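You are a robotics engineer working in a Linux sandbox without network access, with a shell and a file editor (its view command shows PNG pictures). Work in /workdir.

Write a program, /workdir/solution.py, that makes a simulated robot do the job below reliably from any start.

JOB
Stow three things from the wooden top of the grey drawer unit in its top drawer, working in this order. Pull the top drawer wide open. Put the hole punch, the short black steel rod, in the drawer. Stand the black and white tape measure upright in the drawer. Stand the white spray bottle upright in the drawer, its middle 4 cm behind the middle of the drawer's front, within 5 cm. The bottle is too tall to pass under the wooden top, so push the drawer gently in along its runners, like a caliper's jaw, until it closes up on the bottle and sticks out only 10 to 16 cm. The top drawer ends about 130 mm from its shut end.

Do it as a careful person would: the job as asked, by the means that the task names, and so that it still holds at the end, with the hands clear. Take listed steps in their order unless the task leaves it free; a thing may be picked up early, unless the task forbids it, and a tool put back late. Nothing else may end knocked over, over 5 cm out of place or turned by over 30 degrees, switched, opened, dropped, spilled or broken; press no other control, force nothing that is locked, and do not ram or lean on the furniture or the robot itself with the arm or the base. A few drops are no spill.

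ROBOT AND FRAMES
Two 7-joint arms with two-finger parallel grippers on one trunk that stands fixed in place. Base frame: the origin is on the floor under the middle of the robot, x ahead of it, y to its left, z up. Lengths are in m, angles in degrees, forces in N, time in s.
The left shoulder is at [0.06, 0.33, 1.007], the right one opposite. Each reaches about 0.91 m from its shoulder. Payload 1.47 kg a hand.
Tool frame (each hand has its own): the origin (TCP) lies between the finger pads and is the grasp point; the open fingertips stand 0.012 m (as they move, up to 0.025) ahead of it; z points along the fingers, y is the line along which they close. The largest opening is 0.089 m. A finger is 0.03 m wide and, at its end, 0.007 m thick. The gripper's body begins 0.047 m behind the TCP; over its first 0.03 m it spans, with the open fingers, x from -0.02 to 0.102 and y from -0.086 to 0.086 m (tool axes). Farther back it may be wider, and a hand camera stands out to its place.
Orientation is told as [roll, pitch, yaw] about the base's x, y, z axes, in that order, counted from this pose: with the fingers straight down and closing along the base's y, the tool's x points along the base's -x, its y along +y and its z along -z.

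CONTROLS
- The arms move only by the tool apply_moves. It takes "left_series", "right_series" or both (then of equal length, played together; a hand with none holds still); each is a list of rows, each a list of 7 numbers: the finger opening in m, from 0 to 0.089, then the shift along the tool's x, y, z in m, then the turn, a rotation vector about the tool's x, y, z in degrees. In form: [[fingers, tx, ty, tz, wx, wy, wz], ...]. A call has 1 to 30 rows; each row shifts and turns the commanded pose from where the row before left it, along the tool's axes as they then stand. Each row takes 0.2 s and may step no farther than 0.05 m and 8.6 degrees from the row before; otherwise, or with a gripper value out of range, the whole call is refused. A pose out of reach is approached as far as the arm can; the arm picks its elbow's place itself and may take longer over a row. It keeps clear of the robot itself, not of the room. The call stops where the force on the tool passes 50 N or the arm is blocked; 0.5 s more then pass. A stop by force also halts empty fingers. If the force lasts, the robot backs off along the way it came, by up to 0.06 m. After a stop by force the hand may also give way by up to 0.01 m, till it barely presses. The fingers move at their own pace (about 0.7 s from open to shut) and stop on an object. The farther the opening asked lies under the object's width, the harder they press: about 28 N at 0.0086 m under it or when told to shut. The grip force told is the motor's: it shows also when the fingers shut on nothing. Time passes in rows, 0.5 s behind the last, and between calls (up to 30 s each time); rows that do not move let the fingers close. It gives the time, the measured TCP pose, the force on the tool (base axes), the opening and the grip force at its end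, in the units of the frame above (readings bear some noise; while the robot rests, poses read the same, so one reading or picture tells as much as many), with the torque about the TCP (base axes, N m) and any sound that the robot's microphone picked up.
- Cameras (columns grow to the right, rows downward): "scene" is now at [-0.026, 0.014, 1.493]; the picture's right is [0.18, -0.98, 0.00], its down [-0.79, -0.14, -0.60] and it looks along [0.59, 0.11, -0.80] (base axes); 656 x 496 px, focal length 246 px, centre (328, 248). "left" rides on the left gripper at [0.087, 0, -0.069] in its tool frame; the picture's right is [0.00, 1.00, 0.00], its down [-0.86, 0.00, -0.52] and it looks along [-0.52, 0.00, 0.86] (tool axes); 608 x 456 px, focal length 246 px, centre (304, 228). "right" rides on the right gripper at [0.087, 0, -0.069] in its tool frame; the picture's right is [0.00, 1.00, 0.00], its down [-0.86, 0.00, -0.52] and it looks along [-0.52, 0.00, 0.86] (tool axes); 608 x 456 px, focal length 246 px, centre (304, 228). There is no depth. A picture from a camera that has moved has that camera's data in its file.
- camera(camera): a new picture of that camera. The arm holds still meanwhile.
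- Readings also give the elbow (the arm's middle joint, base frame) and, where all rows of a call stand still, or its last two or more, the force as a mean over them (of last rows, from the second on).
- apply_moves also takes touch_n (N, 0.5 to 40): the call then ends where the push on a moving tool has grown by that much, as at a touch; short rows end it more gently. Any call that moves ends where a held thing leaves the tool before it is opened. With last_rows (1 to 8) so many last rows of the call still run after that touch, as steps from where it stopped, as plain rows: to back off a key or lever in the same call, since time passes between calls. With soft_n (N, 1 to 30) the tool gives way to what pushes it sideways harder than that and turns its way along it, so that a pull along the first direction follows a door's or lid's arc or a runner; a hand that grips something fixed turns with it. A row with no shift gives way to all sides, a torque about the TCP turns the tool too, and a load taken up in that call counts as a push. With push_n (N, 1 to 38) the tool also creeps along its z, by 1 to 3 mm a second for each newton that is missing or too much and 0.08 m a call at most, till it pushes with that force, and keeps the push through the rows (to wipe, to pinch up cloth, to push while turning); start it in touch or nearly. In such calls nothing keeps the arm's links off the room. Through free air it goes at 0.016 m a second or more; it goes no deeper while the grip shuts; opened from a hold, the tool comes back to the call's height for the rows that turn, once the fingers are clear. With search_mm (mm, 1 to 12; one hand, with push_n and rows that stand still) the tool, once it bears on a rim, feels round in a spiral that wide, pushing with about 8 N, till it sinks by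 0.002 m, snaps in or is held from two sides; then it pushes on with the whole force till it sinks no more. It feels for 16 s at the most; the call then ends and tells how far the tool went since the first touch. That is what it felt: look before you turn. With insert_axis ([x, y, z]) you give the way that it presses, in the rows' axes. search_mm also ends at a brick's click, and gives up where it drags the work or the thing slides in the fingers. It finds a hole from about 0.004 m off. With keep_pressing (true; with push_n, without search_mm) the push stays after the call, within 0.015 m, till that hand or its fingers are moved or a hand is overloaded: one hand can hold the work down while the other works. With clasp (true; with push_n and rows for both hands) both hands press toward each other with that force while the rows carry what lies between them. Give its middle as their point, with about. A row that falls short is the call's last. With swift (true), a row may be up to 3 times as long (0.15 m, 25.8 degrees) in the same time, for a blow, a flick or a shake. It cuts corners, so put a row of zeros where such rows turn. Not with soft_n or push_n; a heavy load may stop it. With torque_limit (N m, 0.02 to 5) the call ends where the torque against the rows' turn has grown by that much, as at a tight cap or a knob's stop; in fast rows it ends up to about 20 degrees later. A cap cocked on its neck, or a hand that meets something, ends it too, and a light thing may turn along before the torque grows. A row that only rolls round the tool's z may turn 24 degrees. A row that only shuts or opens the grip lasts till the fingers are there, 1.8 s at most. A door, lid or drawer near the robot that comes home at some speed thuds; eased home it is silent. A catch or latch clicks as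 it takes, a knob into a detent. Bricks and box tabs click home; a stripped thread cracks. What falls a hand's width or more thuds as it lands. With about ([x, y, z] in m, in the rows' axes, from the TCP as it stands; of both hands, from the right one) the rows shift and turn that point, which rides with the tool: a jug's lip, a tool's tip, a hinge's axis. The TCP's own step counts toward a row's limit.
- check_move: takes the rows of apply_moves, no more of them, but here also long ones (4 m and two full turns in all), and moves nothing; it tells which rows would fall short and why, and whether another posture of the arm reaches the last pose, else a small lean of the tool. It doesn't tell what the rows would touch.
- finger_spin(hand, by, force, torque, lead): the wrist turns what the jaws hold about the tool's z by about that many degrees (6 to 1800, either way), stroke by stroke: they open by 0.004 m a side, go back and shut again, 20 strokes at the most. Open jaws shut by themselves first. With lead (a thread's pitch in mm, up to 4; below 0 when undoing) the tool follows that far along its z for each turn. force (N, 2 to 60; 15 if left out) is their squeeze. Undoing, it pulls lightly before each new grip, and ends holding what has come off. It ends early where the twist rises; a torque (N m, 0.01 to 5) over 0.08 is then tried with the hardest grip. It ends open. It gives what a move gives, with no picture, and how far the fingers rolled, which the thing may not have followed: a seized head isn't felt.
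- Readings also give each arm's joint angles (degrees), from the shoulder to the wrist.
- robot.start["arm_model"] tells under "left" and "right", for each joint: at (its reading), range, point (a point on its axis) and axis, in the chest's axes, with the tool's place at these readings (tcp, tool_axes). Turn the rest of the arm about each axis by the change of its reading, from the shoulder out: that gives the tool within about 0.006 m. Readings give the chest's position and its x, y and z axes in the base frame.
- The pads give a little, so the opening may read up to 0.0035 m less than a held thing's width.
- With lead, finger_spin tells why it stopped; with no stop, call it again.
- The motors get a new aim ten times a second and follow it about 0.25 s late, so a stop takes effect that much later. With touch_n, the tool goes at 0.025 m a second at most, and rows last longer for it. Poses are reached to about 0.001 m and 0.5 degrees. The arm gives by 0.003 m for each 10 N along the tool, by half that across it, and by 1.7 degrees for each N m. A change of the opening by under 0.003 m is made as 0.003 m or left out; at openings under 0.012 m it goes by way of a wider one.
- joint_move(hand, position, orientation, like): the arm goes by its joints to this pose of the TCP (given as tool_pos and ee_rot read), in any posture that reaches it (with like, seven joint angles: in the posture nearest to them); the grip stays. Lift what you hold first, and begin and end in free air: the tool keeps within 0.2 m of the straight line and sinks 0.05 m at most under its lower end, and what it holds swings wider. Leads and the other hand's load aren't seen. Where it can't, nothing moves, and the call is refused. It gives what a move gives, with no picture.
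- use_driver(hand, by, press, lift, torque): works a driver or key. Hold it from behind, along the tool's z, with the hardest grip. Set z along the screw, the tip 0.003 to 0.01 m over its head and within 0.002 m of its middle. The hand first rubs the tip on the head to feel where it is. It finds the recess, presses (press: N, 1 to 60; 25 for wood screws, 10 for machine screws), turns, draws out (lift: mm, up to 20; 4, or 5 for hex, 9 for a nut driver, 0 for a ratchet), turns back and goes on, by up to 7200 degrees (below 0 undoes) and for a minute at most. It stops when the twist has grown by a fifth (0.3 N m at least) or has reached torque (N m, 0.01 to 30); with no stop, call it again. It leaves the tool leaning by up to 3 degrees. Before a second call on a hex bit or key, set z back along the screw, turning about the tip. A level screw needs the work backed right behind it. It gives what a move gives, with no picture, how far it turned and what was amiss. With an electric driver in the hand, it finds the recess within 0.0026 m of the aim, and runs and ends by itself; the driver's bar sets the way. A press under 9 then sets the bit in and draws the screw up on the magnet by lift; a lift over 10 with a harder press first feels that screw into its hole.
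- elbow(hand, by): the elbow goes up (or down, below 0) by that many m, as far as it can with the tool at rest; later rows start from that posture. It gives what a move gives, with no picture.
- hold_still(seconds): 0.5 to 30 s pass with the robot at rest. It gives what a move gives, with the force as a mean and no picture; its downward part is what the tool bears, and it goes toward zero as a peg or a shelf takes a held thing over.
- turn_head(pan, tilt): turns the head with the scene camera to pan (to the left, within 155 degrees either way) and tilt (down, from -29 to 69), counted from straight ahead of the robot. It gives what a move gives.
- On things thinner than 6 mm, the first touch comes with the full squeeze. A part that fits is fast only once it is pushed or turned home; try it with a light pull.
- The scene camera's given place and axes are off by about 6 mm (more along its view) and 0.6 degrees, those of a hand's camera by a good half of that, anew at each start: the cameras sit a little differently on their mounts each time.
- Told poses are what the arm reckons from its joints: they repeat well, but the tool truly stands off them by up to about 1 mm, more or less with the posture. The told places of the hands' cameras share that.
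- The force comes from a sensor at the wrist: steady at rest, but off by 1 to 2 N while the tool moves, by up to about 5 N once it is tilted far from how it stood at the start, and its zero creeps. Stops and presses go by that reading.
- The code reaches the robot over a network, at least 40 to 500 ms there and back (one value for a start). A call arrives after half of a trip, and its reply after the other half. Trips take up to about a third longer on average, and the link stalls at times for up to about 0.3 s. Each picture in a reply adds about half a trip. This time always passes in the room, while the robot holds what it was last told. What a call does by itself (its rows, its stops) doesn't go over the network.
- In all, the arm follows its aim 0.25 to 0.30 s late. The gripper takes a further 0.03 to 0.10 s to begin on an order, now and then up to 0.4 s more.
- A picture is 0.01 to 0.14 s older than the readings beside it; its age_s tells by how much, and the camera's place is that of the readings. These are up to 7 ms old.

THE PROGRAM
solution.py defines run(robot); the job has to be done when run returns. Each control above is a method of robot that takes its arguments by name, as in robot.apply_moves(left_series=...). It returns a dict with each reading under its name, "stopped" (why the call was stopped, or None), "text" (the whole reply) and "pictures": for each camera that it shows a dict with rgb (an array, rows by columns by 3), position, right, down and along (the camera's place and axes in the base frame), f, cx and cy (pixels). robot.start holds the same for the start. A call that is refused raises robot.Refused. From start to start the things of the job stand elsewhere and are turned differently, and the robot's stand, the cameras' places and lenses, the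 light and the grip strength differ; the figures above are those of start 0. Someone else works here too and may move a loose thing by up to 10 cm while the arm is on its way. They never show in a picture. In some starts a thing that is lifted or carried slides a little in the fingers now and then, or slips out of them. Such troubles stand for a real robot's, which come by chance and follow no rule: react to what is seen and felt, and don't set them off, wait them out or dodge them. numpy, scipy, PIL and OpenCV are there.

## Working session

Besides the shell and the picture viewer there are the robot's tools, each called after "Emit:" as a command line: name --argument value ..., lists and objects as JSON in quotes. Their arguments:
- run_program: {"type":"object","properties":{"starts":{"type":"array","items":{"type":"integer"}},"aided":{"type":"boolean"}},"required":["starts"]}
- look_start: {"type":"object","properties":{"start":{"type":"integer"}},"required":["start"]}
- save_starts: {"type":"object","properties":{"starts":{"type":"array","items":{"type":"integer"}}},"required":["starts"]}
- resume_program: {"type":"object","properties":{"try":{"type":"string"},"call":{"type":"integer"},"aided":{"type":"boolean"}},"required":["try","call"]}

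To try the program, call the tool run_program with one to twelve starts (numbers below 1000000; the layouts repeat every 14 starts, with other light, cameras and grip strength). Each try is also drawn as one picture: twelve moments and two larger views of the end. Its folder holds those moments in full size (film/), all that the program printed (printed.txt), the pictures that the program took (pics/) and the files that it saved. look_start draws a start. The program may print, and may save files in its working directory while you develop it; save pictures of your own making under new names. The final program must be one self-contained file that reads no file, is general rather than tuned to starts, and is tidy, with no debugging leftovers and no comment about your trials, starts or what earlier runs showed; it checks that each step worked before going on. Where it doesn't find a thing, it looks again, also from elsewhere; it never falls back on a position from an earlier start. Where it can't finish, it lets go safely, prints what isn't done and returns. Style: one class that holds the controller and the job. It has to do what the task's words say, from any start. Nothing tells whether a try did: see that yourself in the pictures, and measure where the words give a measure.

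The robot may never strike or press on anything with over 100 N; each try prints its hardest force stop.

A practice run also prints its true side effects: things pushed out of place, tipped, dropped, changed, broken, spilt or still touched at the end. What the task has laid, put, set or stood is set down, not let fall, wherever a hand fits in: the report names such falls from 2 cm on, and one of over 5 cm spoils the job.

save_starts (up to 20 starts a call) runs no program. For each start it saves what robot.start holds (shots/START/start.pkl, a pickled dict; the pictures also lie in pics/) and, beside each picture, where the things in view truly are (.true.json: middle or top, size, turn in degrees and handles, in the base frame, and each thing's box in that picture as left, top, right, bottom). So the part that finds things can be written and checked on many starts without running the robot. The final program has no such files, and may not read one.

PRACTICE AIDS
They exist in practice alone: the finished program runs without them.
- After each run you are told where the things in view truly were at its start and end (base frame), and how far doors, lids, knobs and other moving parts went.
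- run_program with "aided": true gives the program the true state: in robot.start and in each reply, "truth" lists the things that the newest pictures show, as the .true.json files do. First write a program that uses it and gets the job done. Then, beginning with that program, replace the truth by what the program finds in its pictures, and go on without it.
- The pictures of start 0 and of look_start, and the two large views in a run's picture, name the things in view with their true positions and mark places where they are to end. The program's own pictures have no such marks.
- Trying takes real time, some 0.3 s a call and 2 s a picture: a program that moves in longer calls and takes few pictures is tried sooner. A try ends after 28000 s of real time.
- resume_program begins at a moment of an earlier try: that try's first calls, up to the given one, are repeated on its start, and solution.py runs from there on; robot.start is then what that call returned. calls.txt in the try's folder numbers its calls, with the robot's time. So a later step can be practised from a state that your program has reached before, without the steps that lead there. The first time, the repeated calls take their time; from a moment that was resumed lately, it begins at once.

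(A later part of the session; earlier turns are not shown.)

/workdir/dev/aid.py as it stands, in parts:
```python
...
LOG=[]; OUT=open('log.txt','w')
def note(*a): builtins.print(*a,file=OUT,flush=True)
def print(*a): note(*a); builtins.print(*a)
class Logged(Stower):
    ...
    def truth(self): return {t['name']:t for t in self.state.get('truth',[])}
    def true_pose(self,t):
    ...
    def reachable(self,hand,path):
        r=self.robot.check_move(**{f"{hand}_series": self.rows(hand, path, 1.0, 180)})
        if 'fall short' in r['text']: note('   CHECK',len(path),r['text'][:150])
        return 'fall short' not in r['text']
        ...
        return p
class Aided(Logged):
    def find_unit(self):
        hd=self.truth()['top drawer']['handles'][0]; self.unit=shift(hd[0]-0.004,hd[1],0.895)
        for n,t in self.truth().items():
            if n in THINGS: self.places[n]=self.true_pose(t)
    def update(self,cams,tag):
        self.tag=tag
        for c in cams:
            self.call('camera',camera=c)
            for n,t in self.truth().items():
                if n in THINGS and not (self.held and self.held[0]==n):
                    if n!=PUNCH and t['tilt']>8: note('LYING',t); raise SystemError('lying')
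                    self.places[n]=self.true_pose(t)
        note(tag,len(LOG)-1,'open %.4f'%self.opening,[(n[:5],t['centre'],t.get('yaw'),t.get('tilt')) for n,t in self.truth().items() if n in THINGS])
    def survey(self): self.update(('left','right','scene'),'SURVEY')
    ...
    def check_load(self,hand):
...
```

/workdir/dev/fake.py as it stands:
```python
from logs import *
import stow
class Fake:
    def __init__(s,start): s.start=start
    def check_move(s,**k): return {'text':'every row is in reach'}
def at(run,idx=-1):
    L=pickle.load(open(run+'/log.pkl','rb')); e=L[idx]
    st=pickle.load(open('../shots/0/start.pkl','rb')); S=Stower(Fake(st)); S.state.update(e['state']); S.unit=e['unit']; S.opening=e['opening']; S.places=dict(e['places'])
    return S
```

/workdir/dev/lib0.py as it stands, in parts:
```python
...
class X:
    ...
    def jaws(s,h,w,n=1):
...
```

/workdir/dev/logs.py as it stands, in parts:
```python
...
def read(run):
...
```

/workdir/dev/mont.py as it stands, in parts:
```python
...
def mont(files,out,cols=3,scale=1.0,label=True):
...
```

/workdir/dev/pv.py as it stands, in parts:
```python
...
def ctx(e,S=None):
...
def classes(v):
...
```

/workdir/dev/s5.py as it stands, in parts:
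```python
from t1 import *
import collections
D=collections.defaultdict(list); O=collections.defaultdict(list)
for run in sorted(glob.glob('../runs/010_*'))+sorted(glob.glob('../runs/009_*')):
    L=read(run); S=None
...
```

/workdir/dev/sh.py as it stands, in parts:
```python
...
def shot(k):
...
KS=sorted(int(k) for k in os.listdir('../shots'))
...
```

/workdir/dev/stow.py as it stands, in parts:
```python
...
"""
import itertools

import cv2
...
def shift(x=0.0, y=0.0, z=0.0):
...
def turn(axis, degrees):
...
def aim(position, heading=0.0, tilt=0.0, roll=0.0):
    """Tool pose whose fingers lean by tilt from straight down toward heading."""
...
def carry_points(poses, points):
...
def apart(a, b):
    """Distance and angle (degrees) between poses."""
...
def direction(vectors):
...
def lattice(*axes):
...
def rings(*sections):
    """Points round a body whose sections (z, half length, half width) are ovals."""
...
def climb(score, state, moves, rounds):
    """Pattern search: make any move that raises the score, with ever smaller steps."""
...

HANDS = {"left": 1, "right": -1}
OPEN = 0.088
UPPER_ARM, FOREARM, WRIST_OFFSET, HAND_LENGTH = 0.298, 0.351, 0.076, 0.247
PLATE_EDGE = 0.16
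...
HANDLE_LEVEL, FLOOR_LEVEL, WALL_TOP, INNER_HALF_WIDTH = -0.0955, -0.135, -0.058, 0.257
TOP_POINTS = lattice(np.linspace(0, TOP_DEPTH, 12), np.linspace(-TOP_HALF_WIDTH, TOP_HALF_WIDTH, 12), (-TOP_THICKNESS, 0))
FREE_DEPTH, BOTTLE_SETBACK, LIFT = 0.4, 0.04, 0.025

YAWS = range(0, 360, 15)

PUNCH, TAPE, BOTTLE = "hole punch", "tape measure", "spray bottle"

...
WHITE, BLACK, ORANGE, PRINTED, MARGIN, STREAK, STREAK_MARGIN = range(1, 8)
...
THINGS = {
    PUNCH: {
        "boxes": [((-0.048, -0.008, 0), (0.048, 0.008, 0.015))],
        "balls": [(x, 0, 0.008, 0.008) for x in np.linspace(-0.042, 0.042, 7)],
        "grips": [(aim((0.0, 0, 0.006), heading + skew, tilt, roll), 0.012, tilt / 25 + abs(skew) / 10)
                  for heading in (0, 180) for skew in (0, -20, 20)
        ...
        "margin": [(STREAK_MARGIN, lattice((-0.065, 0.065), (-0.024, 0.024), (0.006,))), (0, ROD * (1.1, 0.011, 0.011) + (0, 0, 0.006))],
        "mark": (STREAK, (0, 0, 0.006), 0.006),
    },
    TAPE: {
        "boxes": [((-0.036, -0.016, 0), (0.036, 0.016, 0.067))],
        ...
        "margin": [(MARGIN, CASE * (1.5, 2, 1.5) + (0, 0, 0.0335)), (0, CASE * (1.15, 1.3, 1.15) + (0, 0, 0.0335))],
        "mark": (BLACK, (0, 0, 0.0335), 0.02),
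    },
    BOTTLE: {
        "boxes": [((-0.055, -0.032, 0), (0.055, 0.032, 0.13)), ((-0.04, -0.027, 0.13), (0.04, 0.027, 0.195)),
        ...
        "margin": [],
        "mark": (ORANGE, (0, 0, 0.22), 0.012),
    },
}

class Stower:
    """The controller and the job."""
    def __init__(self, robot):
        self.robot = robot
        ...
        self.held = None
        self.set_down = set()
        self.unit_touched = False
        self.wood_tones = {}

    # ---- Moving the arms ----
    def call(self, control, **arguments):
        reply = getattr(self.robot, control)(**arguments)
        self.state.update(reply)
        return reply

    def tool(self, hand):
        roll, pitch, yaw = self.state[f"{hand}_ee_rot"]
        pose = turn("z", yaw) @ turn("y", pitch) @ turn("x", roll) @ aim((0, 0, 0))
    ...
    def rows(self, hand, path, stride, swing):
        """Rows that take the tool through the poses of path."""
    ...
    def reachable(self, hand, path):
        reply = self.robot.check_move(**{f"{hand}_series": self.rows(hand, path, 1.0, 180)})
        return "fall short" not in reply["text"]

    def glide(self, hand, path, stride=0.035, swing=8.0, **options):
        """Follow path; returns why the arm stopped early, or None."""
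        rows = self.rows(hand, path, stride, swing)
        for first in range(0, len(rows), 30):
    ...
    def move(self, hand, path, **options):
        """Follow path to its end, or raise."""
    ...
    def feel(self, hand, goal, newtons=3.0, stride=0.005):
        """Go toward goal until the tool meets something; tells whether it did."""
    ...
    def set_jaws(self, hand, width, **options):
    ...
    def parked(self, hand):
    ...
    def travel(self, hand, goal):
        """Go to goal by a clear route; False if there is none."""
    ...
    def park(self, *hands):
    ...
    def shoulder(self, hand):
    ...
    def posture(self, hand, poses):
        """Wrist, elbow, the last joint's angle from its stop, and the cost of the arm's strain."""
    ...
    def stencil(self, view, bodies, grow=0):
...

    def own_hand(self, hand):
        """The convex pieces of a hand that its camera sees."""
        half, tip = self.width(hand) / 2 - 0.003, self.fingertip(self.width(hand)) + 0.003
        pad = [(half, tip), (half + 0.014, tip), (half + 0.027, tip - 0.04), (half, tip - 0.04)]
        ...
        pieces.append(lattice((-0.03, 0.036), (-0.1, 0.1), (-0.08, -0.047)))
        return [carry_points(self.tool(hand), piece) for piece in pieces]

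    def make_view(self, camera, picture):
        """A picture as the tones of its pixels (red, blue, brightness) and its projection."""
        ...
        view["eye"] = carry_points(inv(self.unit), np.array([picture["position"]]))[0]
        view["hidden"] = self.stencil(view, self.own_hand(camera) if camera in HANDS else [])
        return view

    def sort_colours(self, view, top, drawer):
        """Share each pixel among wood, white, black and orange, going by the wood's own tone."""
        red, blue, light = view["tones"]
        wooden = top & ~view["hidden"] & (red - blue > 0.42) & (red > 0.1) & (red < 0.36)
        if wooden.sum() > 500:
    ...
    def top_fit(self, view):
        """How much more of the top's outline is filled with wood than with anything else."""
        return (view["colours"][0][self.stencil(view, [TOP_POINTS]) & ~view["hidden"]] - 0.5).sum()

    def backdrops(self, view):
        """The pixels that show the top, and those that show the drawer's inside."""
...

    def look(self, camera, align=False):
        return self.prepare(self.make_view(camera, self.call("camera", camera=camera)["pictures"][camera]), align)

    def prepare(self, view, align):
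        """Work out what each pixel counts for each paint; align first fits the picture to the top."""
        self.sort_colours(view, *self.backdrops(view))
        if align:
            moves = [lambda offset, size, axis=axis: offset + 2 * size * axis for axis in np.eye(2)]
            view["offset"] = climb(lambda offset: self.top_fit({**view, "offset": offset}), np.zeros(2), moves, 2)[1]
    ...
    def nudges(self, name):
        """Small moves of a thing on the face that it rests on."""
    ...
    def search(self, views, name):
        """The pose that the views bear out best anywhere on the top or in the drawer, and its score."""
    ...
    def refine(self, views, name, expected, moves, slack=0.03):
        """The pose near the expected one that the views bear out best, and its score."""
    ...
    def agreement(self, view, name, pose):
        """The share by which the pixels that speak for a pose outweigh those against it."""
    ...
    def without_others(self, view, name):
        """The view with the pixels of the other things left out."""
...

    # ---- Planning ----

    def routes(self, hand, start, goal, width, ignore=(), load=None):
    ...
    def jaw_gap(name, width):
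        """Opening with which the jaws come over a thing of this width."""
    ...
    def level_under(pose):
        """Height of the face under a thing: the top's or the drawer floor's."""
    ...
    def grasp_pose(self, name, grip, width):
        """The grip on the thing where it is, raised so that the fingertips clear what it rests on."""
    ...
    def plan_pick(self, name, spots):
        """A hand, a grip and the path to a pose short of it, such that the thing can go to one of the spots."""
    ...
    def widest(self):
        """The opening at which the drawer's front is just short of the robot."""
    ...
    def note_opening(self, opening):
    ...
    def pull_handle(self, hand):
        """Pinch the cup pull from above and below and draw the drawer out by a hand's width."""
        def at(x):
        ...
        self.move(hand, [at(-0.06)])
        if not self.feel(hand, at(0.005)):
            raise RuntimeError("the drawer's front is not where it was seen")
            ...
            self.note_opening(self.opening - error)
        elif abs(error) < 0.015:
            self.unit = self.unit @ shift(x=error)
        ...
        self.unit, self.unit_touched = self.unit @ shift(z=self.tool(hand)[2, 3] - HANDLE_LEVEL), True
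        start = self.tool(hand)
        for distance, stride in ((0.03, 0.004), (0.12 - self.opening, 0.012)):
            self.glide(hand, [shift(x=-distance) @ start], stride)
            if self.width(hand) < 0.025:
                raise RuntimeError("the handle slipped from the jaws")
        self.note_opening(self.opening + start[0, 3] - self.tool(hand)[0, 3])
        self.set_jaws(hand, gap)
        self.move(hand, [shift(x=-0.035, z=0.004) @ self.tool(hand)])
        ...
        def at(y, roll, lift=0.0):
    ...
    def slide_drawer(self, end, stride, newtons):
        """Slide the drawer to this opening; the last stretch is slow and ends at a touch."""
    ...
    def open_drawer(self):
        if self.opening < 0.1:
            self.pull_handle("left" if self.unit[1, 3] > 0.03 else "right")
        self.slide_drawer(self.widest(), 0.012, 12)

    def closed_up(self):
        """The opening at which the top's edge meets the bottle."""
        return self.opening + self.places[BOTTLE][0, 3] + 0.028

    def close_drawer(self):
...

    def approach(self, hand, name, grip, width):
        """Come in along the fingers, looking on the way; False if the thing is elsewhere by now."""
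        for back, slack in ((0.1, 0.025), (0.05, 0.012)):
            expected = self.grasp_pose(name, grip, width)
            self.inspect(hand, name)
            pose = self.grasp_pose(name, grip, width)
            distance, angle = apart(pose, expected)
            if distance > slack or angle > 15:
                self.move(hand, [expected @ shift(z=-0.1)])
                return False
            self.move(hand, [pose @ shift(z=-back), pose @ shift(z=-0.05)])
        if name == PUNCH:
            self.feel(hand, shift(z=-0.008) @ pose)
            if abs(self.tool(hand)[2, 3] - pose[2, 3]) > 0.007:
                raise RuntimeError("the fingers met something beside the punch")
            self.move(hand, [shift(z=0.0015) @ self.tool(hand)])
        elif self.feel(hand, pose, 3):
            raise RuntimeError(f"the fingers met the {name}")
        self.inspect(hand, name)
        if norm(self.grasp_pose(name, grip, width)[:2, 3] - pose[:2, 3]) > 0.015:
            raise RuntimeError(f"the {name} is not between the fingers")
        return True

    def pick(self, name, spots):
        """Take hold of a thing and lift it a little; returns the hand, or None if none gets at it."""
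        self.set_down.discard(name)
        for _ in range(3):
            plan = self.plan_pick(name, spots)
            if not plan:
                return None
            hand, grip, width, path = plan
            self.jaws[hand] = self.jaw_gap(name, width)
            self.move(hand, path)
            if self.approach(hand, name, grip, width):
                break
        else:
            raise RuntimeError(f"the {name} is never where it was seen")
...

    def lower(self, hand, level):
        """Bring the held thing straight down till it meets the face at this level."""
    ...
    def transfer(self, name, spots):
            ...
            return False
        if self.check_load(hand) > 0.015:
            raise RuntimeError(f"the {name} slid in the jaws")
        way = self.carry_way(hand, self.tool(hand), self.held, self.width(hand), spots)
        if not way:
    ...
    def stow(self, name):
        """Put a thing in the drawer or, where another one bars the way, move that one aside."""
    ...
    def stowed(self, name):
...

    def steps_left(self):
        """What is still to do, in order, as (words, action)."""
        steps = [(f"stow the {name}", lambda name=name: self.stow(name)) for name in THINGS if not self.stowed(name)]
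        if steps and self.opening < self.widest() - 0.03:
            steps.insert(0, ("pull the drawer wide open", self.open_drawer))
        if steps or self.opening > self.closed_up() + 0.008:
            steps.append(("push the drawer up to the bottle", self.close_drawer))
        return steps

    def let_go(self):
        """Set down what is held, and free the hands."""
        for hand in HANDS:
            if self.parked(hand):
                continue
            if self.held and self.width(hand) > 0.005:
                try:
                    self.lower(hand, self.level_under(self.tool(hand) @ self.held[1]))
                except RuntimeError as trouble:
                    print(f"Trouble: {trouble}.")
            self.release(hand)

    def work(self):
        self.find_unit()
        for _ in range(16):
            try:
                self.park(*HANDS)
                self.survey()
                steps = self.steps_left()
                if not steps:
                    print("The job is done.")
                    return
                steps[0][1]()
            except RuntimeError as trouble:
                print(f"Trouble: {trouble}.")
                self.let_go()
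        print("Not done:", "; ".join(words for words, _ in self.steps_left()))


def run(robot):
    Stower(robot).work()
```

```bash
cd /workdir/dev; python3 - <<'EOF'
s=open('stow.py').read()
def rep(a,b,n=1):
    global s
    assert s.count(a)==n,(a,s.count(a))
    s=s.replace(a,b)

rep('''        reply = getattr(self.robot, control)(**arguments)
        self.state.update(reply)
''','''        try:
            reply = getattr(self.robot, control)(**arguments)
        except self.robot.Refused as refusal:
            raise RuntimeError(f"{control} was refused ({refusal})") from None
        self.state.update(reply)
''')
rep('''        reply = self.robot.check_move(**{f"{hand}_series": self.rows(hand, path, 1.0, 180)})
        return "fall short" not in reply["text"]
''','''        try:
            reply = self.robot.check_move(**{f"{hand}_series": self.rows(hand, path, 1.0, 180)})
        except self.robot.Refused:
            return False
        return "fall short" not in reply["text"]
''')

# masks of the arms
rep('''    def own_hand(self, hand):
        """The convex pieces of a hand that its camera sees."""
''','''    def arm_pieces(self, hand, whole):
        """The convex pieces of the jaws and, if whole, of the rest of the arm."""
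''')
rep('''        return [carry_points(self.tool(hand), piece) for piece in pieces]
''','''        if not whole:
            return [carry_points(self.tool(hand), piece) for piece in pieces]
        pieces += [rings((-0.06, 0.045, 0.062), (-0.29, 0.05, 0.05)), lattice((0.03, 0.115), (-0.026, 0.026), (-0.11, -0.055))]
        joints = [carry_points(self.tool(hand), np.array([(0, 0, -HAND_LENGTH)])), self.posture(hand, self.tool(hand))[0],
                  carry_points(inv(self.unit), np.array([self.state[f"{hand}_elbow"]])), self.shoulder(hand)]
        ball = 0.075 * direction(lattice(*[(-1, 0, 1)] * 3))
        return ([carry_points(self.tool(hand), piece) for piece in pieces]
                + [np.vstack([one + ball, other + ball]) for one, other in zip(joints, joints[1:])])
''')
rep('''        view["hidden"] = self.stencil(view, self.own_hand(camera) if camera in HANDS else [])
''','''        view["hidden"] = self.stencil(view, [piece for hand in HANDS if hand == camera or not self.parked(hand)
                                             for piece in self.arm_pieces(hand, hand != camera)])
''')
rep('''(red - blue > 0.42) & (red > 0.1) & (red < 0.36)''','''(red - blue > 0.36) & (red > 0.05) & (red < 0.42)''')
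rep('''    def look(self, camera, align=False):
        return self.prepare(self.make_view(camera, self.call("camera", camera=camera)["pictures"][camera]), align)

    def prepare(self, view, align):
        """Work out what each pixel counts for each paint; align first fits the picture to the top."""
        self.sort_colours(view, *self.backdrops(view))
        if align:
''','''    def photo(self, camera):
        return self.make_view(camera, self.call("camera", camera=camera)["pictures"][camera])

    def look(self, camera):
        return self.prepare(self.photo(camera))

    def prepare(self, view):
        """Work out what each pixel counts for each paint; a view from afar is first fitted to the top."""
        self.sort_colours(view, *self.backdrops(view))
        if view["camera"] not in HANDS or self.parked(view["camera"]):
''')

rep('''    # ---- Planning ----
''','''    def fit_unit(self, views, seeds):
        """Move the unit's frame to where the views show the top; tells whether it is wood for the most part."""
        def score(unit):
            self.unit = unit
            return sum(self.top_fit(view) for view in views)

        moves = [lambda unit, size, axis=axis: shift(*0.02 * size * np.array(axis)) @ unit
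                 for axis in ((1, 0, 0), (0, 1, 0), (0, 0, 1), (1, 0, -1), (2, 0, -1))]
        moves.append(lambda unit, size: unit @ turn("z", 3 * size))
        best, self.unit = climb(score, max(seeds, key=score), moves, 4)
        return best > 0.1 * sum((self.stencil(view, [TOP_POINTS]) & ~view["hidden"]).sum() for view in views) > 0

    def find_unit(self):
        """Find the top roughly, turning the head if need be, and then finely from the parked hands."""
        seeds = [shift(x, y, 0.9) for x, y in lattice(np.arange(0.35, 0.9, 0.1), np.arange(-0.4, 0.45, 0.1))]
        views = [self.make_view(camera, picture) for camera, picture in self.robot.start["pictures"].items()]
        for pan in (None, 0, 35, -35):
            if pan is not None:
                self.call("turn_head", pan=pan, tilt=50)
                views = [self.photo(camera) for camera in CAMERAS]
            for view in views:
                self.sort_colours(view, ~view["hidden"], np.zeros_like(view["hidden"]))
            if self.fit_unit(views, seeds):
                break
        else:
            raise RuntimeError("the drawer unit is nowhere to be seen")
        self.park(*HANDS)
        if not self.fit_unit([self.look(camera) for camera in CAMERAS], [self.unit]):
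            raise RuntimeError("the drawer unit's top is not where it was first seen")
        if abs(self.unit[1, 0]) < np.sin(np.radians(2)):
            self.unit = shift(*self.unit[:3, 3])

    def locate(self, views, name):
        """Note where the views show a thing. The hand's word on where it put one stands if they agree."""
        views = [self.without_others(view, name) for view in views]
        score, pose = self.search(views, name)
        known = self.places.pop(name, None)
        if known is not None:
            near_score, near = self.refine(views, name, known, self.nudges(name))
            if 1.25 * near_score > score:
                distance, angle = apart(near, known)
                score, pose = 1.25 * near_score, known if name in self.set_down and distance < 0.012 and angle < 15 else near
        if score > THINGS[name]["least"][0]:
            self.places[name] = pose
        elif known is not None and name in self.set_down and self.covered(name, known):
            self.places[name] = known

    def covered(self, name, pose):
        return name != BOTTLE and self.level_under(pose) == FLOOR_LEVEL and pose[0, 3] > -0.03

    def survey(self):
        """Look for the things from afar and, for those that don't show, from over the drawer and the top."""
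        wanted = [name for name in reversed(THINGS) if not (self.stowed(name) and self.covered(name, self.places[name]))]
        views = [self.look(camera) for camera in CAMERAS]
        vantages = [(hand, aim((x, 0.1 * side, 0.32), -20 * side, tilt))
                    for hand, side in HANDS.items() for x, tilt in ((-0.2, 0), (-0.03, 15))]
        for hand, vantage in [(None, None)] + vantages:
            if hand:
                self.park(*(other for other in HANDS if other != hand))
                if not self.travel(hand, vantage):
                    continue
                views.append(self.look(hand))
            for name in wanted:
                self.locate(views, name)
            wanted = [name for name in wanted if name not in self.places]
            if not wanted:
                break
        self.park(*HANDS)

    def close_views(self, hand, name):
        """What the hand's camera shows of a thing; the bottle is too big for that camera alone."""
        return [self.without_others(self.look(camera), name)
                for camera in [hand] + [camera for camera in CAMERAS if camera != hand and name == BOTTLE]]

    def inspect(self, hand, name):
        """Correct a thing's place from close by, or raise if it has gone from there."""
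        views = self.close_views(hand, name)
        score, pose = self.refine(views, name, self.places[name], self.nudges(name))
        if (score < THINGS[name]["least"][1] or self.agreement(views[0], name, pose) < 0.5
                or apart(pose, self.places[name])[0] > 0.017):
            raise RuntimeError(f"the {name} is not where it was seen before")
        self.places[name] = pose

    def check_load(self, hand):
        """See how the held thing sits in the jaws; returns how far it has slid."""
        (name, in_hand), tool = self.held, self.tool(hand)
        if name == PUNCH:
            return 0.0
        moves = [lambda pose, size, axis=axis: shift(*0.012 * size * axis) @ pose for axis in tool[:3, (0, 2)].T]
        _, pose = self.refine(self.close_views(hand, name), name, tool @ in_hand, moves, 0.08)
        return apart(pose, tool @ in_hand)[0]

    # ---- Planning ----
''')
rep('''HANDS = {"left": 1, "right": -1}
''','''HANDS = {"left": 1, "right": -1}
CAMERAS = (*HANDS, "scene")
''')
rep('''        "mark": (STREAK, (0, 0, 0.006), 0.006),
''','''        "mark": (STREAK, (0, 0, 0.006), 0.006),
        "least": (12, 4),
''')
rep('''        "mark": (BLACK, (0, 0, 0.0335), 0.02),
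''','''        "mark": (BLACK, (0, 0, 0.0335), 0.02),
        "least": (30, 10),
''')
rep('''        "mark": (ORANGE, (0, 0, 0.22), 0.012),
''','''        "mark": (ORANGE, (0, 0, 0.22), 0.012),
        "least": (45, 30),
''')

# the handle
rep('''        if not self.feel(hand, at(0.005)):''','''        if not self.feel(hand, at(0.005 + self.opening)):''')
rep('''        start = self.tool(hand)
        for distance, stride in ((0.03, 0.004), (0.12 - self.opening, 0.012)):
            self.glide(hand, [shift(x=-distance) @ start], stride)
            if self.width(hand) < 0.025:
                raise RuntimeError("the handle slipped from the jaws")
        self.note_opening(self.opening + start[0, 3] - self.tool(hand)[0, 3])
''','''        for distance, stride in ((0.03, 0.004), (0.09 - self.opening, 0.012)):
            start = self.tool(hand)
            self.glide(hand, [shift(x=-distance) @ start], stride)
            self.note_opening(self.opening + start[0, 3] - self.tool(hand)[0, 3])
            if self.width(hand) < 0.025:
                raise RuntimeError("the handle slipped from the jaws")
        self.ajar = self.opening > 0.09
''')
rep('''        if self.opening < 0.1:
            self.pull_handle(''','''        if not self.ajar:
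            self.pull_handle(''')
rep('''        self.unit_touched = False
''','''        self.unit_touched = False
        self.ajar = False
''')
rep('''        self.slide_drawer(self.widest(), 0.012, 12)
''','''        if self.ajar:
            self.slide_drawer(self.widest(), 0.012, 12)
''')
rep('''        return self.opening + self.places[BOTTLE][0, 3] + 0.028
''','''        return self.opening + carry_points(self.places[BOTTLE], rings((0.115, 0.045, 0.024)))[:, 0].max()
''')

a=s.index('    def approach(self'); b=s.index('    def lower(self')
s=s[:a]+'''    def approach(self, hand, name, grip, width):
        """Come in along the fingers, looking on the way."""
        for back in (0.1, 0.05):
            self.inspect(hand, name)
            pose = self.grasp_pose(name, grip, width)
            self.move(hand, [pose @ shift(z=-back), pose @ shift(z=-0.05)])
        if name == PUNCH:
            self.feel(hand, shift(z=-0.008) @ pose)
            if abs(self.tool(hand)[2, 3] - pose[2, 3]) > 0.007:
                raise RuntimeError("the fingers met something beside the punch")
            self.move(hand, [shift(z=0.0015) @ self.tool(hand)])
        elif self.feel(hand, pose):
            raise RuntimeError(f"the fingers met the {name}")
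        self.inspect(hand, name)

    def pick(self, name, spots):
        """Take hold of a thing and lift it a little; returns the hand, or None if none gets at it."""
        plan = self.plan_pick(name, spots)
        if not plan:
            return None
        hand, grip, width, path = plan
        self.set_down.discard(name)
        self.jaws[hand] = self.jaw_gap(name, width)
        self.move(hand, path)
        self.approach(hand, name, grip, width)
        in_hand = inv(self.grasp_pose(name, grip, width)) @ self.places[name]
        if abs(self.set_jaws(hand, 0) - width) > 0.008:
            raise RuntimeError(f"the jaws missed the {name}")
        self.held = name, in_hand
        del self.places[name]
        self.move(hand, [shift(z=LIFT) @ self.tool(hand)], stride=0.008)
        if self.check_load(hand) > 0.015:
            raise RuntimeError(f"the {name} slid in the jaws")
        return hand

'''+s[b:]
rep('''        if self.check_load(hand) > 0.015:
            raise RuntimeError(f"the {name} slid in the jaws")
        way = ''','''        way = ''')

a=s.index('    def steps_left(self'); b=s.index('def run(robot)')
s=s[:a]+'''    def steps_left(self):
        """What is still to do, in order, as words and action."""
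        steps = {f"stow the {name}": lambda name=name: self.stow(name) for name in THINGS if not self.stowed(name)}
        if any(self.tries[words] < TRIES for words in steps) and self.opening < self.widest() - 0.03:
            steps = {"pull the drawer wide open": self.open_drawer, **steps}
        if not self.stowed(BOTTLE) or self.opening > self.closed_up() + 0.008:
            steps["push the drawer up to the bottle"] = self.close_drawer
        return steps

    def next_step(self):
        """The first step that has tries left and what it needs, or None."""
        for words, action in self.steps_left().items():
            if self.tries[words] < TRIES and (action != self.close_drawer or self.stowed(BOTTLE)):
                self.tries[words] += 1
                return action
            if action == self.open_drawer:
                break
        return None

    def let_go(self):
        """Set down what is held, and free the hands."""
        for hand in HANDS:
            if not self.parked(hand):
                if self.held and self.width(hand) > 0.005:
                    self.attempt(self.lower, hand, self.level_under(self.tool(hand) @ self.held[1]))
                self.attempt(self.release, hand)

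    @staticmethod
    def attempt(action, *arguments):
        """Tells whether an action went through."""
        try:
            action(*arguments)
        except RuntimeError as trouble:
            print(f"Trouble: {trouble}.")
            return False
        return True

    def work(self):
        if self.attempt(self.find_unit):
            while self.attempt(self.park, *HANDS) and self.attempt(self.survey) and (step := self.next_step()):
                if not self.attempt(step):
                    self.let_go()
        left = self.steps_left()
        print(f"Not done: {'; '.join(left)}." if left else "The job is done.")


'''+s[b:]
rep('''        self.set_down = set()
''','''        self.set_down = set()
        self.tries = collections.Counter()
''')
rep('import itertools\n','import collections\nimport itertools\n')
rep('''YAWS = range(0, 360, 15)
''','''YAWS = range(0, 360, 15)
TRIES = 10
''')
open('stow.py','w').write(s)
EOF
sed -i 's/S.prepare(S.make_view(e\[.cam.\],e\[.pic.\]),align)/S.prepare(S.make_view(e["cam"],e["pic"]))/' pv.py
cat > u1.py <<'EOF'
from sh import *
from multiprocessing import Pool
import time
def job(k):
    st,T,U=shot(k); S=Stower(Fake(st)); t=time.process_time()
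    seeds = [shift(x, y, 0.9) for x, y in lattice(np.arange(0.35, 0.9, 0.1), np.arange(-0.4, 0.45, 0.1))]
    views=[S.make_view(c,p) for c,p in st['pictures'].items()]
    for v in views: S.sort_colours(v,~v['hidden'],np.zeros_like(v['hidden']))
    ok=S.fit_unit(views,seeds)
    share=sum(S.top_fit(v) for v in views)/sum((S.stencil(v,[TOP_POINTS])&~v['hidden']).sum() for v in views)
    return k,ok,np.round((S.unit-U)[:3,3]*1000).tolist(),round(np.degrees(S.unit[1,0]),1),round(share,2),round(time.process_time()-t,1),np.round(U[:2,3],3).tolist()
if __name__=='__main__':
    cv2.setNumThreads(1)
    for r in Pool(2).map(job,KS): print(*r)
EOF
export OMP_NUM_THREADS=1 OPENBLAS_NUM_THREADS=1; time python3 u1.py
```

```text
0 True [-1.0, 2.0, -9.0] 0.0 0.34 0.3 [0.54, -0.05]
1 True [0.0, -1.0, -3.0] -0.2 0.41 0.3 [0.49, -0.05]
2 True [-7.0, -0.0, 7.0] -0.4 0.41 0.2 [0.54, 0.0]
3 True [-2.0, -1.0, 5.0] -0.0 0.4 0.2 [0.49, -0.05]
4 True [-1.0, 2.0, 4.0] 0.2 0.4 0.2 [0.54, 0.0]
5 True [-2.0, -3.0, -6.0] 0.0 0.41 0.2 [0.49, -0.05]
6 True [2.0, -0.0, -9.0] -0.6 0.36 0.3 [0.54, -0.05]
7 True [-1.0, -3.0, -1.0] 0.0 0.43 0.3 [0.54, -0.05]
8 True [-10.0, 11.0, 10.0] 0.0 0.37 0.2 [0.54, -0.1]
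9 True [-2.0, -1.0, 5.0] 0.0 0.43 0.2 [0.54, 0.0]
10 True [-2.0, -0.0, 5.0] -0.4 0.4 0.3 [0.54, -0.05]
11 True [0.0, -0.0, 1.0] -0.0 0.4 0.2 [0.49, -0.05]
12 True [-1.0, 1.0, -6.0] -0.0 0.39 0.3 [0.49, -0.05]
13 True [2.0, 1.0, 3.0] 0.0 0.41 0.3 [0.54, -0.05]
100 True [-1.0, -1.0, 4.0] 0.2 0.41 0.2 [0.54, 0.0]
101 True [0.0, 2.0, -3.0] -0.0 0.41 0.2 [0.49, -0.05]
102 True [-6.0, -3.0, -1.0] 0.0 0.37 0.2 [0.54, 0.0]
103 True [3.0, -1.0, -2.0] -0.4 0.4 0.3 [0.49, -0.05]
104 True [-1.0, 1.0, -5.0] 0.0 0.41 0.2 [0.54, -0.05]
105 True [5.0, -0.0, -5.0] -0.4 0.42 0.2 [0.54, -0.05]
106 True [-2.0, -3.0, 1.0] 0.0 0.38 0.2 [0.54, -0.1]
107 True [4.0, -9.0, -1.0] -0.2 0.43 0.3 [0.54, 0.0]
108 True [-290.0, -46.0, 305.0] -6.0 0.29 0.4 [0.54, -0.05]
109 True [-2.0, 1.0, 1.0] -0.0 0.41 0.3 [0.49, -0.05]
110 True [-1.0, -1.0, 1.0] -0.2 0.38 0.3 [0.49, -0.05]
111 True [2.0, -1.0, 1.0] -0.0 0.42 0.2 [0.54, -0.05]
112 True [-3.0, 2.0, 7.0] 0.2 0.41 0.3 [0.54, -0.05]
113 True [-1.0, -0.0, 0.0] -0.0 0.43 0.2 [0.49, -0.05]
114 True [0.0, -1.0, 0.0] 0.0 0.42 0.2 [0.54, 0.0]
115 True [2.0, 4.0, -4.0] 0.2 0.4 0.3 [0.49, -0.05]
116 True [-1.0, 5.0, 7.0] 0.0 0.39 0.2 [0.54, 0.0]
117 True [3.0, -3.0, -1.0] 0.0 0.41 0.2 [0.49, -0.05]
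118 True [0.0, -0.0, -3.0] -0.6 0.41 0.3 [0.54, -0.05]
119 True [0.0, 1.0, 0.0] 0.0 0.43 0.2 [0.54, -0.05]
120 True [-8.0, 5.0, 14.0] 0.0 0.36 0.2 [0.54, -0.1]
121 True [2.0, 2.0, 1.0] 0.0 0.43 0.2 [0.54, 0.0]
122 True [-2.0, 2.0, 0.0] 0.0 0.41 0.2 [0.54, -0.05]
123 True [-11.0, 5.0, 19.0] -0.2 0.35 0.3 [0.49, -0.05]
124 True [-2.0, 1.0, 1.0] -0.0 0.37 0.3 [0.49, -0.05]
125 True [-1.0, 4.0, -3.0] -0.4 0.41 0.2 [0.54, -0.05]
126 True [3.0, -1.0, -7.0] -0.4 0.37 0.3 [0.54, -0.05]
127 True [2.0, 9.0, 0.0] 0.0 0.42 0.3 [0.49, -0.05]
128 True [-285.0, -30.0, 325.0] -3.0 0.27 0.5 [0.54, 0.0]
129 True [-5.0, -5.0, 1.0] -0.0 0.41 0.2 [0.49, -0.05]
130 True [2.0, -1.0, 1.0] 0.0 0.39 0.2 [0.54, 0.0]
131 True [-5.0, -0.0, 1.0] -0.2 0.41 0.3 [0.49, -0.05]
132 True [-10.0, -0.0, 10.0] 0.0 0.4 0.2 [0.54, -0.05]
133 True [-13.0, 21.0, 13.0] -0.9 0.37 0.3 [0.54, -0.05]
134 True [-3.0, -1.0, -6.0] 0.4 0.37 0.2 [0.54, -0.1]
135 True [4.0, -4.0, -4.0] -0.4 0.44 0.3 [0.54, 0.0]
136 True [3.0, 2.0, -2.0] 0.0 0.41 0.2 [0.54, -0.05]
137 True [4.0, -5.0, -3.0] -0.0 0.41 0.2 [0.49, -0.05]
138 True [-1.0, -3.0, 2.0] -0.0 0.37 0.2 [0.49, -0.05]
139 True [2.0, -3.0, -1.0] -0.0 0.43 0.2 [0.54, -0.05]
real	0m8.422s
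user	0m13.631s
sys	0m1.012s
```

```bash
cd /workdir/dev; cat > u2.py <<'EOF'
from sh import *
ims=[]
for k in (108,128):
    st,T,U=shot(k); S=Stower(Fake(st))
    views=[S.make_view(c,p) for c,p in st['pictures'].items()]
    for v,p in zip(views,st['pictures'].values()):
        S.sort_colours(v,~v['hidden'],np.zeros_like(v['hidden'])); ims.append(np.ascontiguousarray(p['rgb'][:,:,::-1]))
    ims+=[classes(v) for v in views]; print(S.wood_tones)
mont(ims,'/tmp/a.png',3,0.6)
EOF
python3 u2.py
```

```text
{'scene': (np.float32(0.19744968), np.float32(-0.37057066)), 'right': (np.float32(0.1303029), np.float32(-0.2746477)), 'left': (np.float32(0.12567258), np.float32(-0.28108788))}
{'scene': (np.float32(0.20378256), np.float32(-0.31760168)), 'right': (np.float32(0.16383219), np.float32(-0.29127598)), 'left': (np.float32(0.14239407), np.float32(-0.27048874))}
```

View /tmp/a.png

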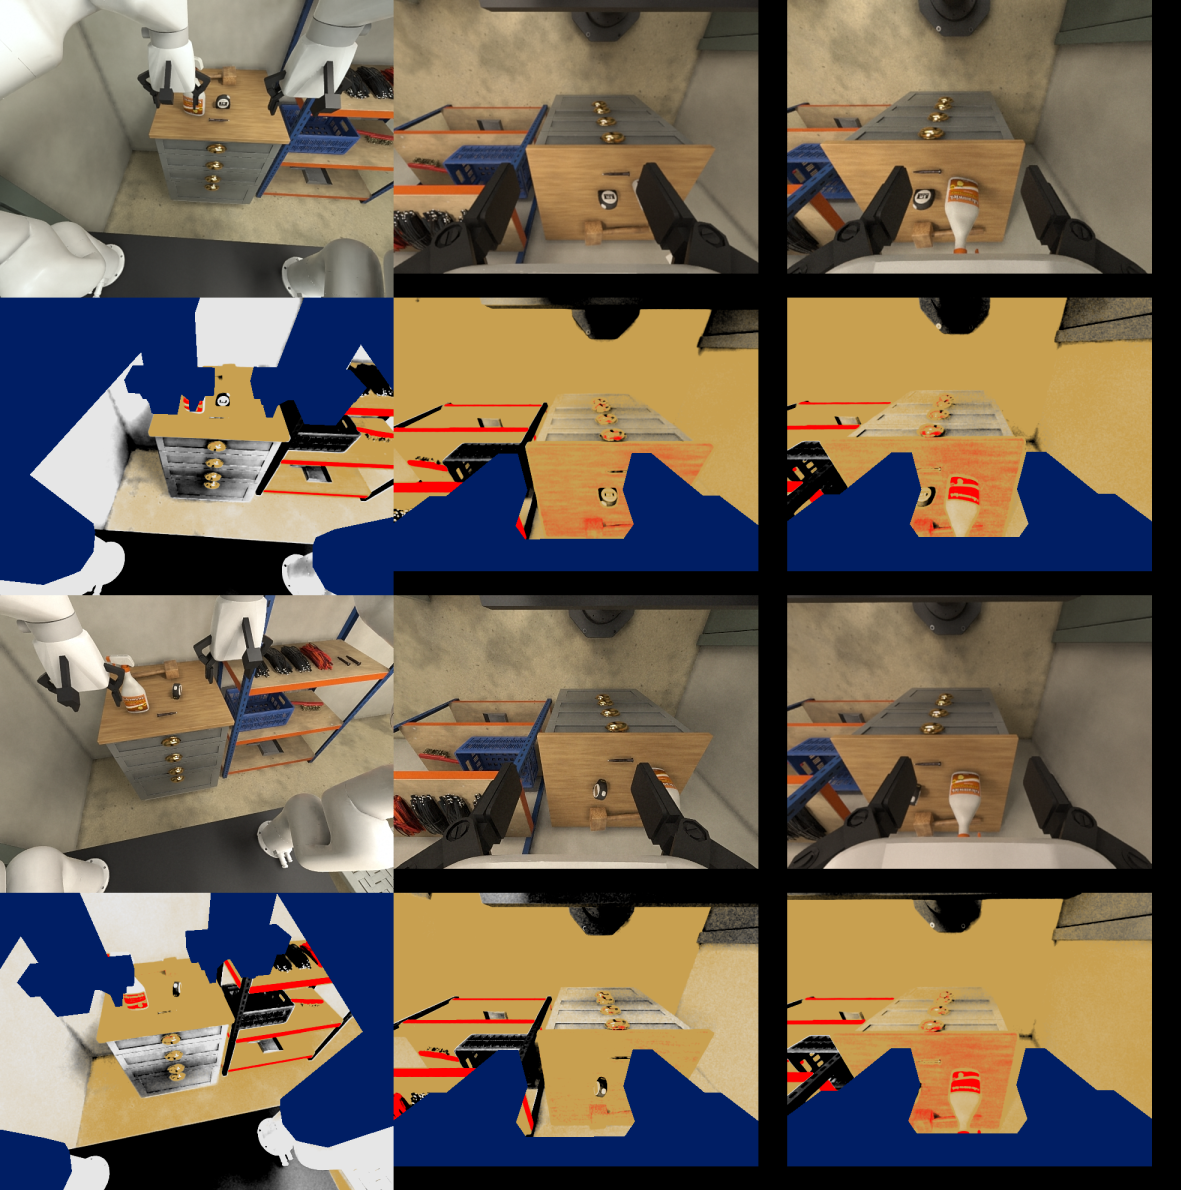

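```bash
cd /workdir/dev; python3 - <<'EOF'
s=open('stow.py').read()
a=s.index('    def fit_unit(self'); b=s.index('    def locate(self')
s=s[:a]+'''    def top_pixels(self, view):
        return self.stencil(view, [TOP_POINTS]) & ~view["hidden"]

    def fit_unit(self, views, seeds):
        """Move the unit's frame from the seed with the warmest colour to where the views show the top.

        Tells whether the top's outline is then wood for the most part."""
        def warmth(unit):
            self.unit = unit
            tones = np.hstack([view["tones"][:2, self.top_pixels(view)] for view in views])
            return np.minimum(tones[0] - tones[1], 0.7).sum() / (tones.shape[1] + 3000)

        def score(unit):
            self.unit = unit
            return sum(self.top_fit(view) for view in views)

        moves = [lambda unit, size, axis=axis: shift(*0.02 * size * np.array(axis)) @ unit
                 for axis in ((1, 0, 0), (0, 1, 0), (0, 0, 1), (1, 0, -1), (2, 0, -1))]
        moves.append(lambda unit, size: unit @ turn("z", 3 * size))
        self.unit = max(seeds, key=warmth)
        for rounds in (1, 4):
            for view in views:
                self.sort_colours(view, *self.backdrops(view))
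            best, self.unit = climb(score, self.unit, moves, rounds)
        return best > 0.15 * sum(self.top_pixels(view).sum() for view in views) > 0 and abs(self.unit[2, 3] - 0.9) < 0.15

    def find_unit(self):
        """Find the top roughly, turning the head if need be, and then finely from the parked hands."""
        seeds = [shift(x, y, 0.9) for x, y in lattice(np.arange(0.35, 0.9, 0.1), np.arange(-0.4, 0.45, 0.1))]
        views = [self.make_view(camera, picture) for camera, picture in self.robot.start["pictures"].items()]
        pans = [0, 35, -35]
        while not self.fit_unit(views, seeds):
            if not pans:
                raise RuntimeError("the drawer unit is nowhere to be seen")
            self.call("turn_head", pan=pans.pop(0), tilt=50)
            views = [self.photo(camera) for camera in CAMERAS]
        self.park(*HANDS)
        if not self.fit_unit([self.photo(camera) for camera in CAMERAS], [self.unit]):
            raise RuntimeError("the drawer unit's top is not where it was first seen")
        if abs(self.unit[1, 0]) < np.sin(np.radians(2)):
            self.unit = shift(*self.unit[:3, 3])

'''+s[b:]
s=s.replace('''(view["colours"][0][self.stencil(view, [TOP_POINTS]) & ~view["hidden"]] - 0.5).sum()''','''(view["colours"][0][self.top_pixels(view)] - 0.5).sum()''')
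open('stow.py','w').write(s)
EOF
sed -i '/S.sort_colours/d' u1.py
export OMP_NUM_THREADS=1 OPENBLAS_NUM_THREADS=1; time python3 u1.py
cat > u3.py <<'EOF'
from pv import *
for run in sorted(glob.glob('../runs/010_*')+glob.glob('../runs/009_start[14567]')):
    L=read(run); S=None
    for e in L[:3]: S=ctx(e,S)
    U=S.unit.copy(); S.opening=0
    ok=S.fit_unit([S.make_view(e['cam'],e['pic']) for e in L[:3]],[shift(0.01,-0.01,0.01)@U])
    print(run,ok,np.round((S.unit-U)[:3,3]*1000,1).tolist(),round(np.degrees(S.unit[1,0]),1))
EOF
python3 u3.py
```

```text
0 True [3.0, 2.0, -5.0] 0.0 0.39 0.5 [0.54, -0.05]
1 True [2.0, -1.0, -3.0] -0.2 0.41 0.4 [0.49, -0.05]
2 True [-7.0, -0.0, 7.0] -0.4 0.41 0.4 [0.54, 0.0]
3 True [-2.0, -1.0, 5.0] 0.0 0.4 0.4 [0.49, -0.05]
4 True [-1.0, 2.0, 4.0] 0.2 0.39 0.4 [0.54, 0.0]
5 True [-2.0, -0.0, -4.0] -0.4 0.4 0.4 [0.49, -0.05]
6 True [5.0, -4.0, -12.0] -0.7 0.4 0.4 [0.54, -0.05]
7 True [-1.0, -1.0, -1.0] 0.0 0.43 0.5 [0.54, -0.05]
8 True [-1.0, -0.0, 0.0] 0.0 0.37 0.4 [0.54, -0.1]
9 True [-2.0, -1.0, 5.0] 0.0 0.43 0.4 [0.54, 0.0]
10 True [-1.0, 1.0, 4.0] -0.4 0.4 0.4 [0.54, -0.05]
11 True [0.0, -0.0, 1.0] 0.0 0.4 0.4 [0.49, -0.05]
12 True [0.0, 1.0, -7.0] -0.2 0.39 0.4 [0.49, -0.05]
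13 True [2.0, 1.0, 3.0] 0.0 0.41 0.4 [0.54, -0.05]
100 True [-1.0, -1.0, 4.0] 0.2 0.41 0.4 [0.54, 0.0]
101 True [0.0, 2.0, -3.0] 0.0 0.41 0.4 [0.49, -0.05]
102 True [-6.0, -3.0, -1.0] 0.0 0.36 0.4 [0.54, 0.0]
103 True [0.0, -1.0, -2.0] -0.7 0.4 0.4 [0.49, -0.05]
104 True [2.0, 4.0, -7.0] 0.0 0.41 0.4 [0.54, -0.05]
105 True [5.0, -0.0, -5.0] -0.4 0.42 0.4 [0.54, -0.05]
106 True [-2.0, -3.0, 1.0] 0.0 0.38 0.4 [0.54, -0.1]
107 True [4.0, -9.0, -1.0] -0.2 0.43 0.4 [0.54, 0.0]
108 True [2.0, -1.0, 2.0] -0.2 0.41 0.4 [0.54, -0.05]
109 True [-2.0, 1.0, 1.0] 0.0 0.4 0.4 [0.49, -0.05]
110 True [0.0, 1.0, 1.0] -0.4 0.37 0.4 [0.49, -0.05]
111 True [2.0, -1.0, 1.0] -0.0 0.42 0.4 [0.54, -0.05]
112 True [-3.0, 2.0, 7.0] 0.2 0.4 0.4 [0.54, -0.05]
113 True [0.0, -0.0, -2.0] 0.0 0.42 0.4 [0.49, -0.05]
114 True [0.0, -1.0, 0.0] 0.0 0.42 0.4 [0.54, 0.0]
115 True [2.0, 4.0, -4.0] 0.2 0.4 0.4 [0.49, -0.05]
116 True [-1.0, 5.0, 7.0] 0.0 0.39 0.4 [0.54, 0.0]
117 True [3.0, -3.0, -1.0] 0.0 0.41 0.4 [0.49, -0.05]
118 True [0.0, -0.0, -3.0] -0.6 0.41 0.4 [0.54, -0.05]
119 True [0.0, 1.0, 0.0] 0.0 0.43 0.4 [0.54, -0.05]
120 True [5.0, -0.0, -3.0] 0.0 0.4 0.3 [0.54, -0.1]
121 True [2.0, 2.0, 1.0] 0.0 0.43 0.4 [0.54, 0.0]
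122 True [-2.0, 2.0, 0.0] 0.0 0.4 0.4 [0.54, -0.05]
123 True [0.0, 1.0, 1.0] 0.0 0.41 0.4 [0.49, -0.05]
124 True [0.0, 1.0, 0.0] 0.0 0.36 0.4 [0.49, -0.05]
125 True [0.0, 4.0, -2.0] -0.4 0.42 0.4 [0.54, -0.05]
126 True [3.0, -1.0, -7.0] -0.4 0.37 0.4 [0.54, -0.05]
127 True [3.0, 10.0, -2.0] -0.4 0.42 0.4 [0.49, -0.05]
128 True [-1.0, 5.0, -4.0] -0.2 0.41 0.4 [0.54, 0.0]
129 True [-5.0, -5.0, 1.0] -0.0 0.41 0.4 [0.49, -0.05]
130 True [4.0, -1.0, 1.0] 0.0 0.39 0.3 [0.54, 0.0]
131 True [-5.0, -0.0, 1.0] -0.2 0.41 0.4 [0.49, -0.05]
132 True [0.0, 1.0, 2.0] 0.0 0.4 0.4 [0.54, -0.05]
133 True [0.0, 6.0, 0.0] 0.0 0.42 0.4 [0.54, -0.05]
134 True [-3.0, -1.0, -6.0] 0.4 0.37 0.4 [0.54, -0.1]
135 True [4.0, -4.0, -4.0] -0.4 0.44 0.4 [0.54, 0.0]
136 True [3.0, 2.0, -2.0] 0.0 0.41 0.4 [0.54, -0.05]
137 True [4.0, -5.0, -3.0] 0.0 0.41 0.4 [0.49, -0.05]
138 True [-1.0, -3.0, 2.0] 0.0 0.37 0.4 [0.49, -0.05]
139 True [3.0, -3.0, -2.0] 0.0 0.43 0.4 [0.54, -0.05]
../runs/009_start1 True [3.8, 0.0, -3.8] 0.0
../runs/009_start4 True [-1.2, 2.5, 2.5] 0.0
../runs/009_start5 True [-5.0, -2.5, -8.8] 0.0
../runs/009_start6 True [2.5, -1.3, -3.7] 0.0
../runs/009_start7 True [1.2, -2.5, -5.0] 0.0
../runs/010_start10 True [-2.5, -3.8, 1.2] 0.0
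../runs/010_start11 True [5.0, -3.8, -2.5] 0.0
../runs/010_start12 True [1.2, -0.0, -5.0] 0.0
../runs/010_start13 True [8.7, -0.0, -2.5] 0.7
../runs/010_start2 True [0.0, 0.0, -2.5] 0.4
../runs/010_start3 True [-1.3, -2.5, -1.2] 0.0
../runs/010_start8 True [-1.3, -2.5, -3.7] 0.0
../runs/010_start9 True [0.0, -2.5, -1.2] 0.0
real	0m11.558s
user	0m20.921s
sys	0m0.863s
```

```bash
cd /workdir/dev; sed -i 's/elif abs(error) < 0.015:/elif abs(error) < 0.02:/' stow.py; python3 - <<'EOF'
s=open('aid.py').read()
a=s.index('class Aided(Logged)')
s=s[:a]+'''    def err(self,n,P=None):
        P=self.places.get(n) if P is None else P; t=self.lasttruth.get(n)
        if P is None: return n[:5]+' NONE'+(' (MISSED)' if t else '')
        if not t: return n[:5]+' notruth'
        T=self.true_pose(t); d=(P[:3,3]-T[:3,3])*1000; y=np.degrees(np.arctan2(P[1,0],P[0,0])-np.arctan2(T[1,0],T[0,0])); m=360 if n==BOTTLE else 180; y=(y+m/2)%m-m/2
        return '%s@%s e%s %.0f° tilt%s up%.1f%s'%(n[:5],np.round(P[:3,3],3).tolist(),np.round(d).astype(int).tolist(),y,t['tilt'],P[2,2],' BAD' if norm(d)>15 or abs(y)>20 else '')
    def photo(self,c):
        v=super().photo(c); self.lasttruth.update(self.truth()); return v
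    def refine(self,views,name,*a):
        r=super().refine(views,name,*a); self.last='sc %.1f ag %.2f mv %.0f'%(r[0],self.agreement(views[0],name,r[1]),1000*apart(r[1],a[0])[0]); self.lastpose=r[1]; return r
    def search(self,views,name):
        r=super().search(views,name); self.scores.append('%s %.0f'%(name[:4],r[0])); return r
    def find_unit(self):
        self.tag='UNIT'; self.lasttruth={}; super().find_unit(); hd=self.lasttruth.get('top drawer',{'handles':[[0,0,0]]})['handles'][0]
        self.true_unit=shift(hd[0]-0.0044,hd[1],0.895); note('UNIT',np.round((self.unit-self.true_unit)[:3,3]*1000,1).tolist())
    def pull_handle(self,hand):
        super().pull_handle(hand); note('UNIT',np.round((self.unit-self.true_unit)[:3,3]*1000,1).tolist())
    def survey(self):
        self.tag='SURVEY'; self.lasttruth={}; self.scores=[]; t=time.process_time(); super().survey()
        note('SURVEY',len(LOG)-1,'open %.4f/%s'%(self.opening,self.lasttruth.get('top drawer',{}).get('now')),' | '.join(self.err(n) for n in THINGS),self.scores,'cpu %.1f'%(time.process_time()-t))
    def inspect(self,hand,name):
        self.tag='INSPECT'; self.lasttruth={}; b=self.places[name]
        try: super().inspect(hand,name)
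        finally: note('INSPECT',len(LOG)-1,self.err(name,self.lastpose),self.last,'before',self.err(name,b).split(' e')[-1])
    def check_load(self,hand):
        self.tag='LOAD'; self.lasttruth={}; n,ih=self.held; r=super().check_load(hand)
        if n!=PUNCH: note('LOAD',len(LOG)-1,self.err(n,self.lastpose),self.last,'nominal',self.err(n,self.tool(hand)@ih).split(' e')[-1])
        return r
def run(robot):
    try: Logged(robot).work()
    except Exception: print(traceback.format_exc()[-900:])
    finally: pickle.dump(LOG,open('log.pkl','wb'))
'''
s=s.replace('''        r=self.robot.check_move(**{f"{hand}_series": self.rows(hand, path, 1.0, 180)})
''','''        try: r=self.robot.check_move(**{f"{hand}_series": self.rows(hand, path, 1.0, 180)})
        except self.robot.Refused as e: note('   REFUSED',e); return False
''')
open('aid.py','w').write(s)
EOF
cat stow.py aid.py > ../solution.py; python3 -c "import ast;ast.parse(open('../solution.py').read())"
```

```text
(no output)
```

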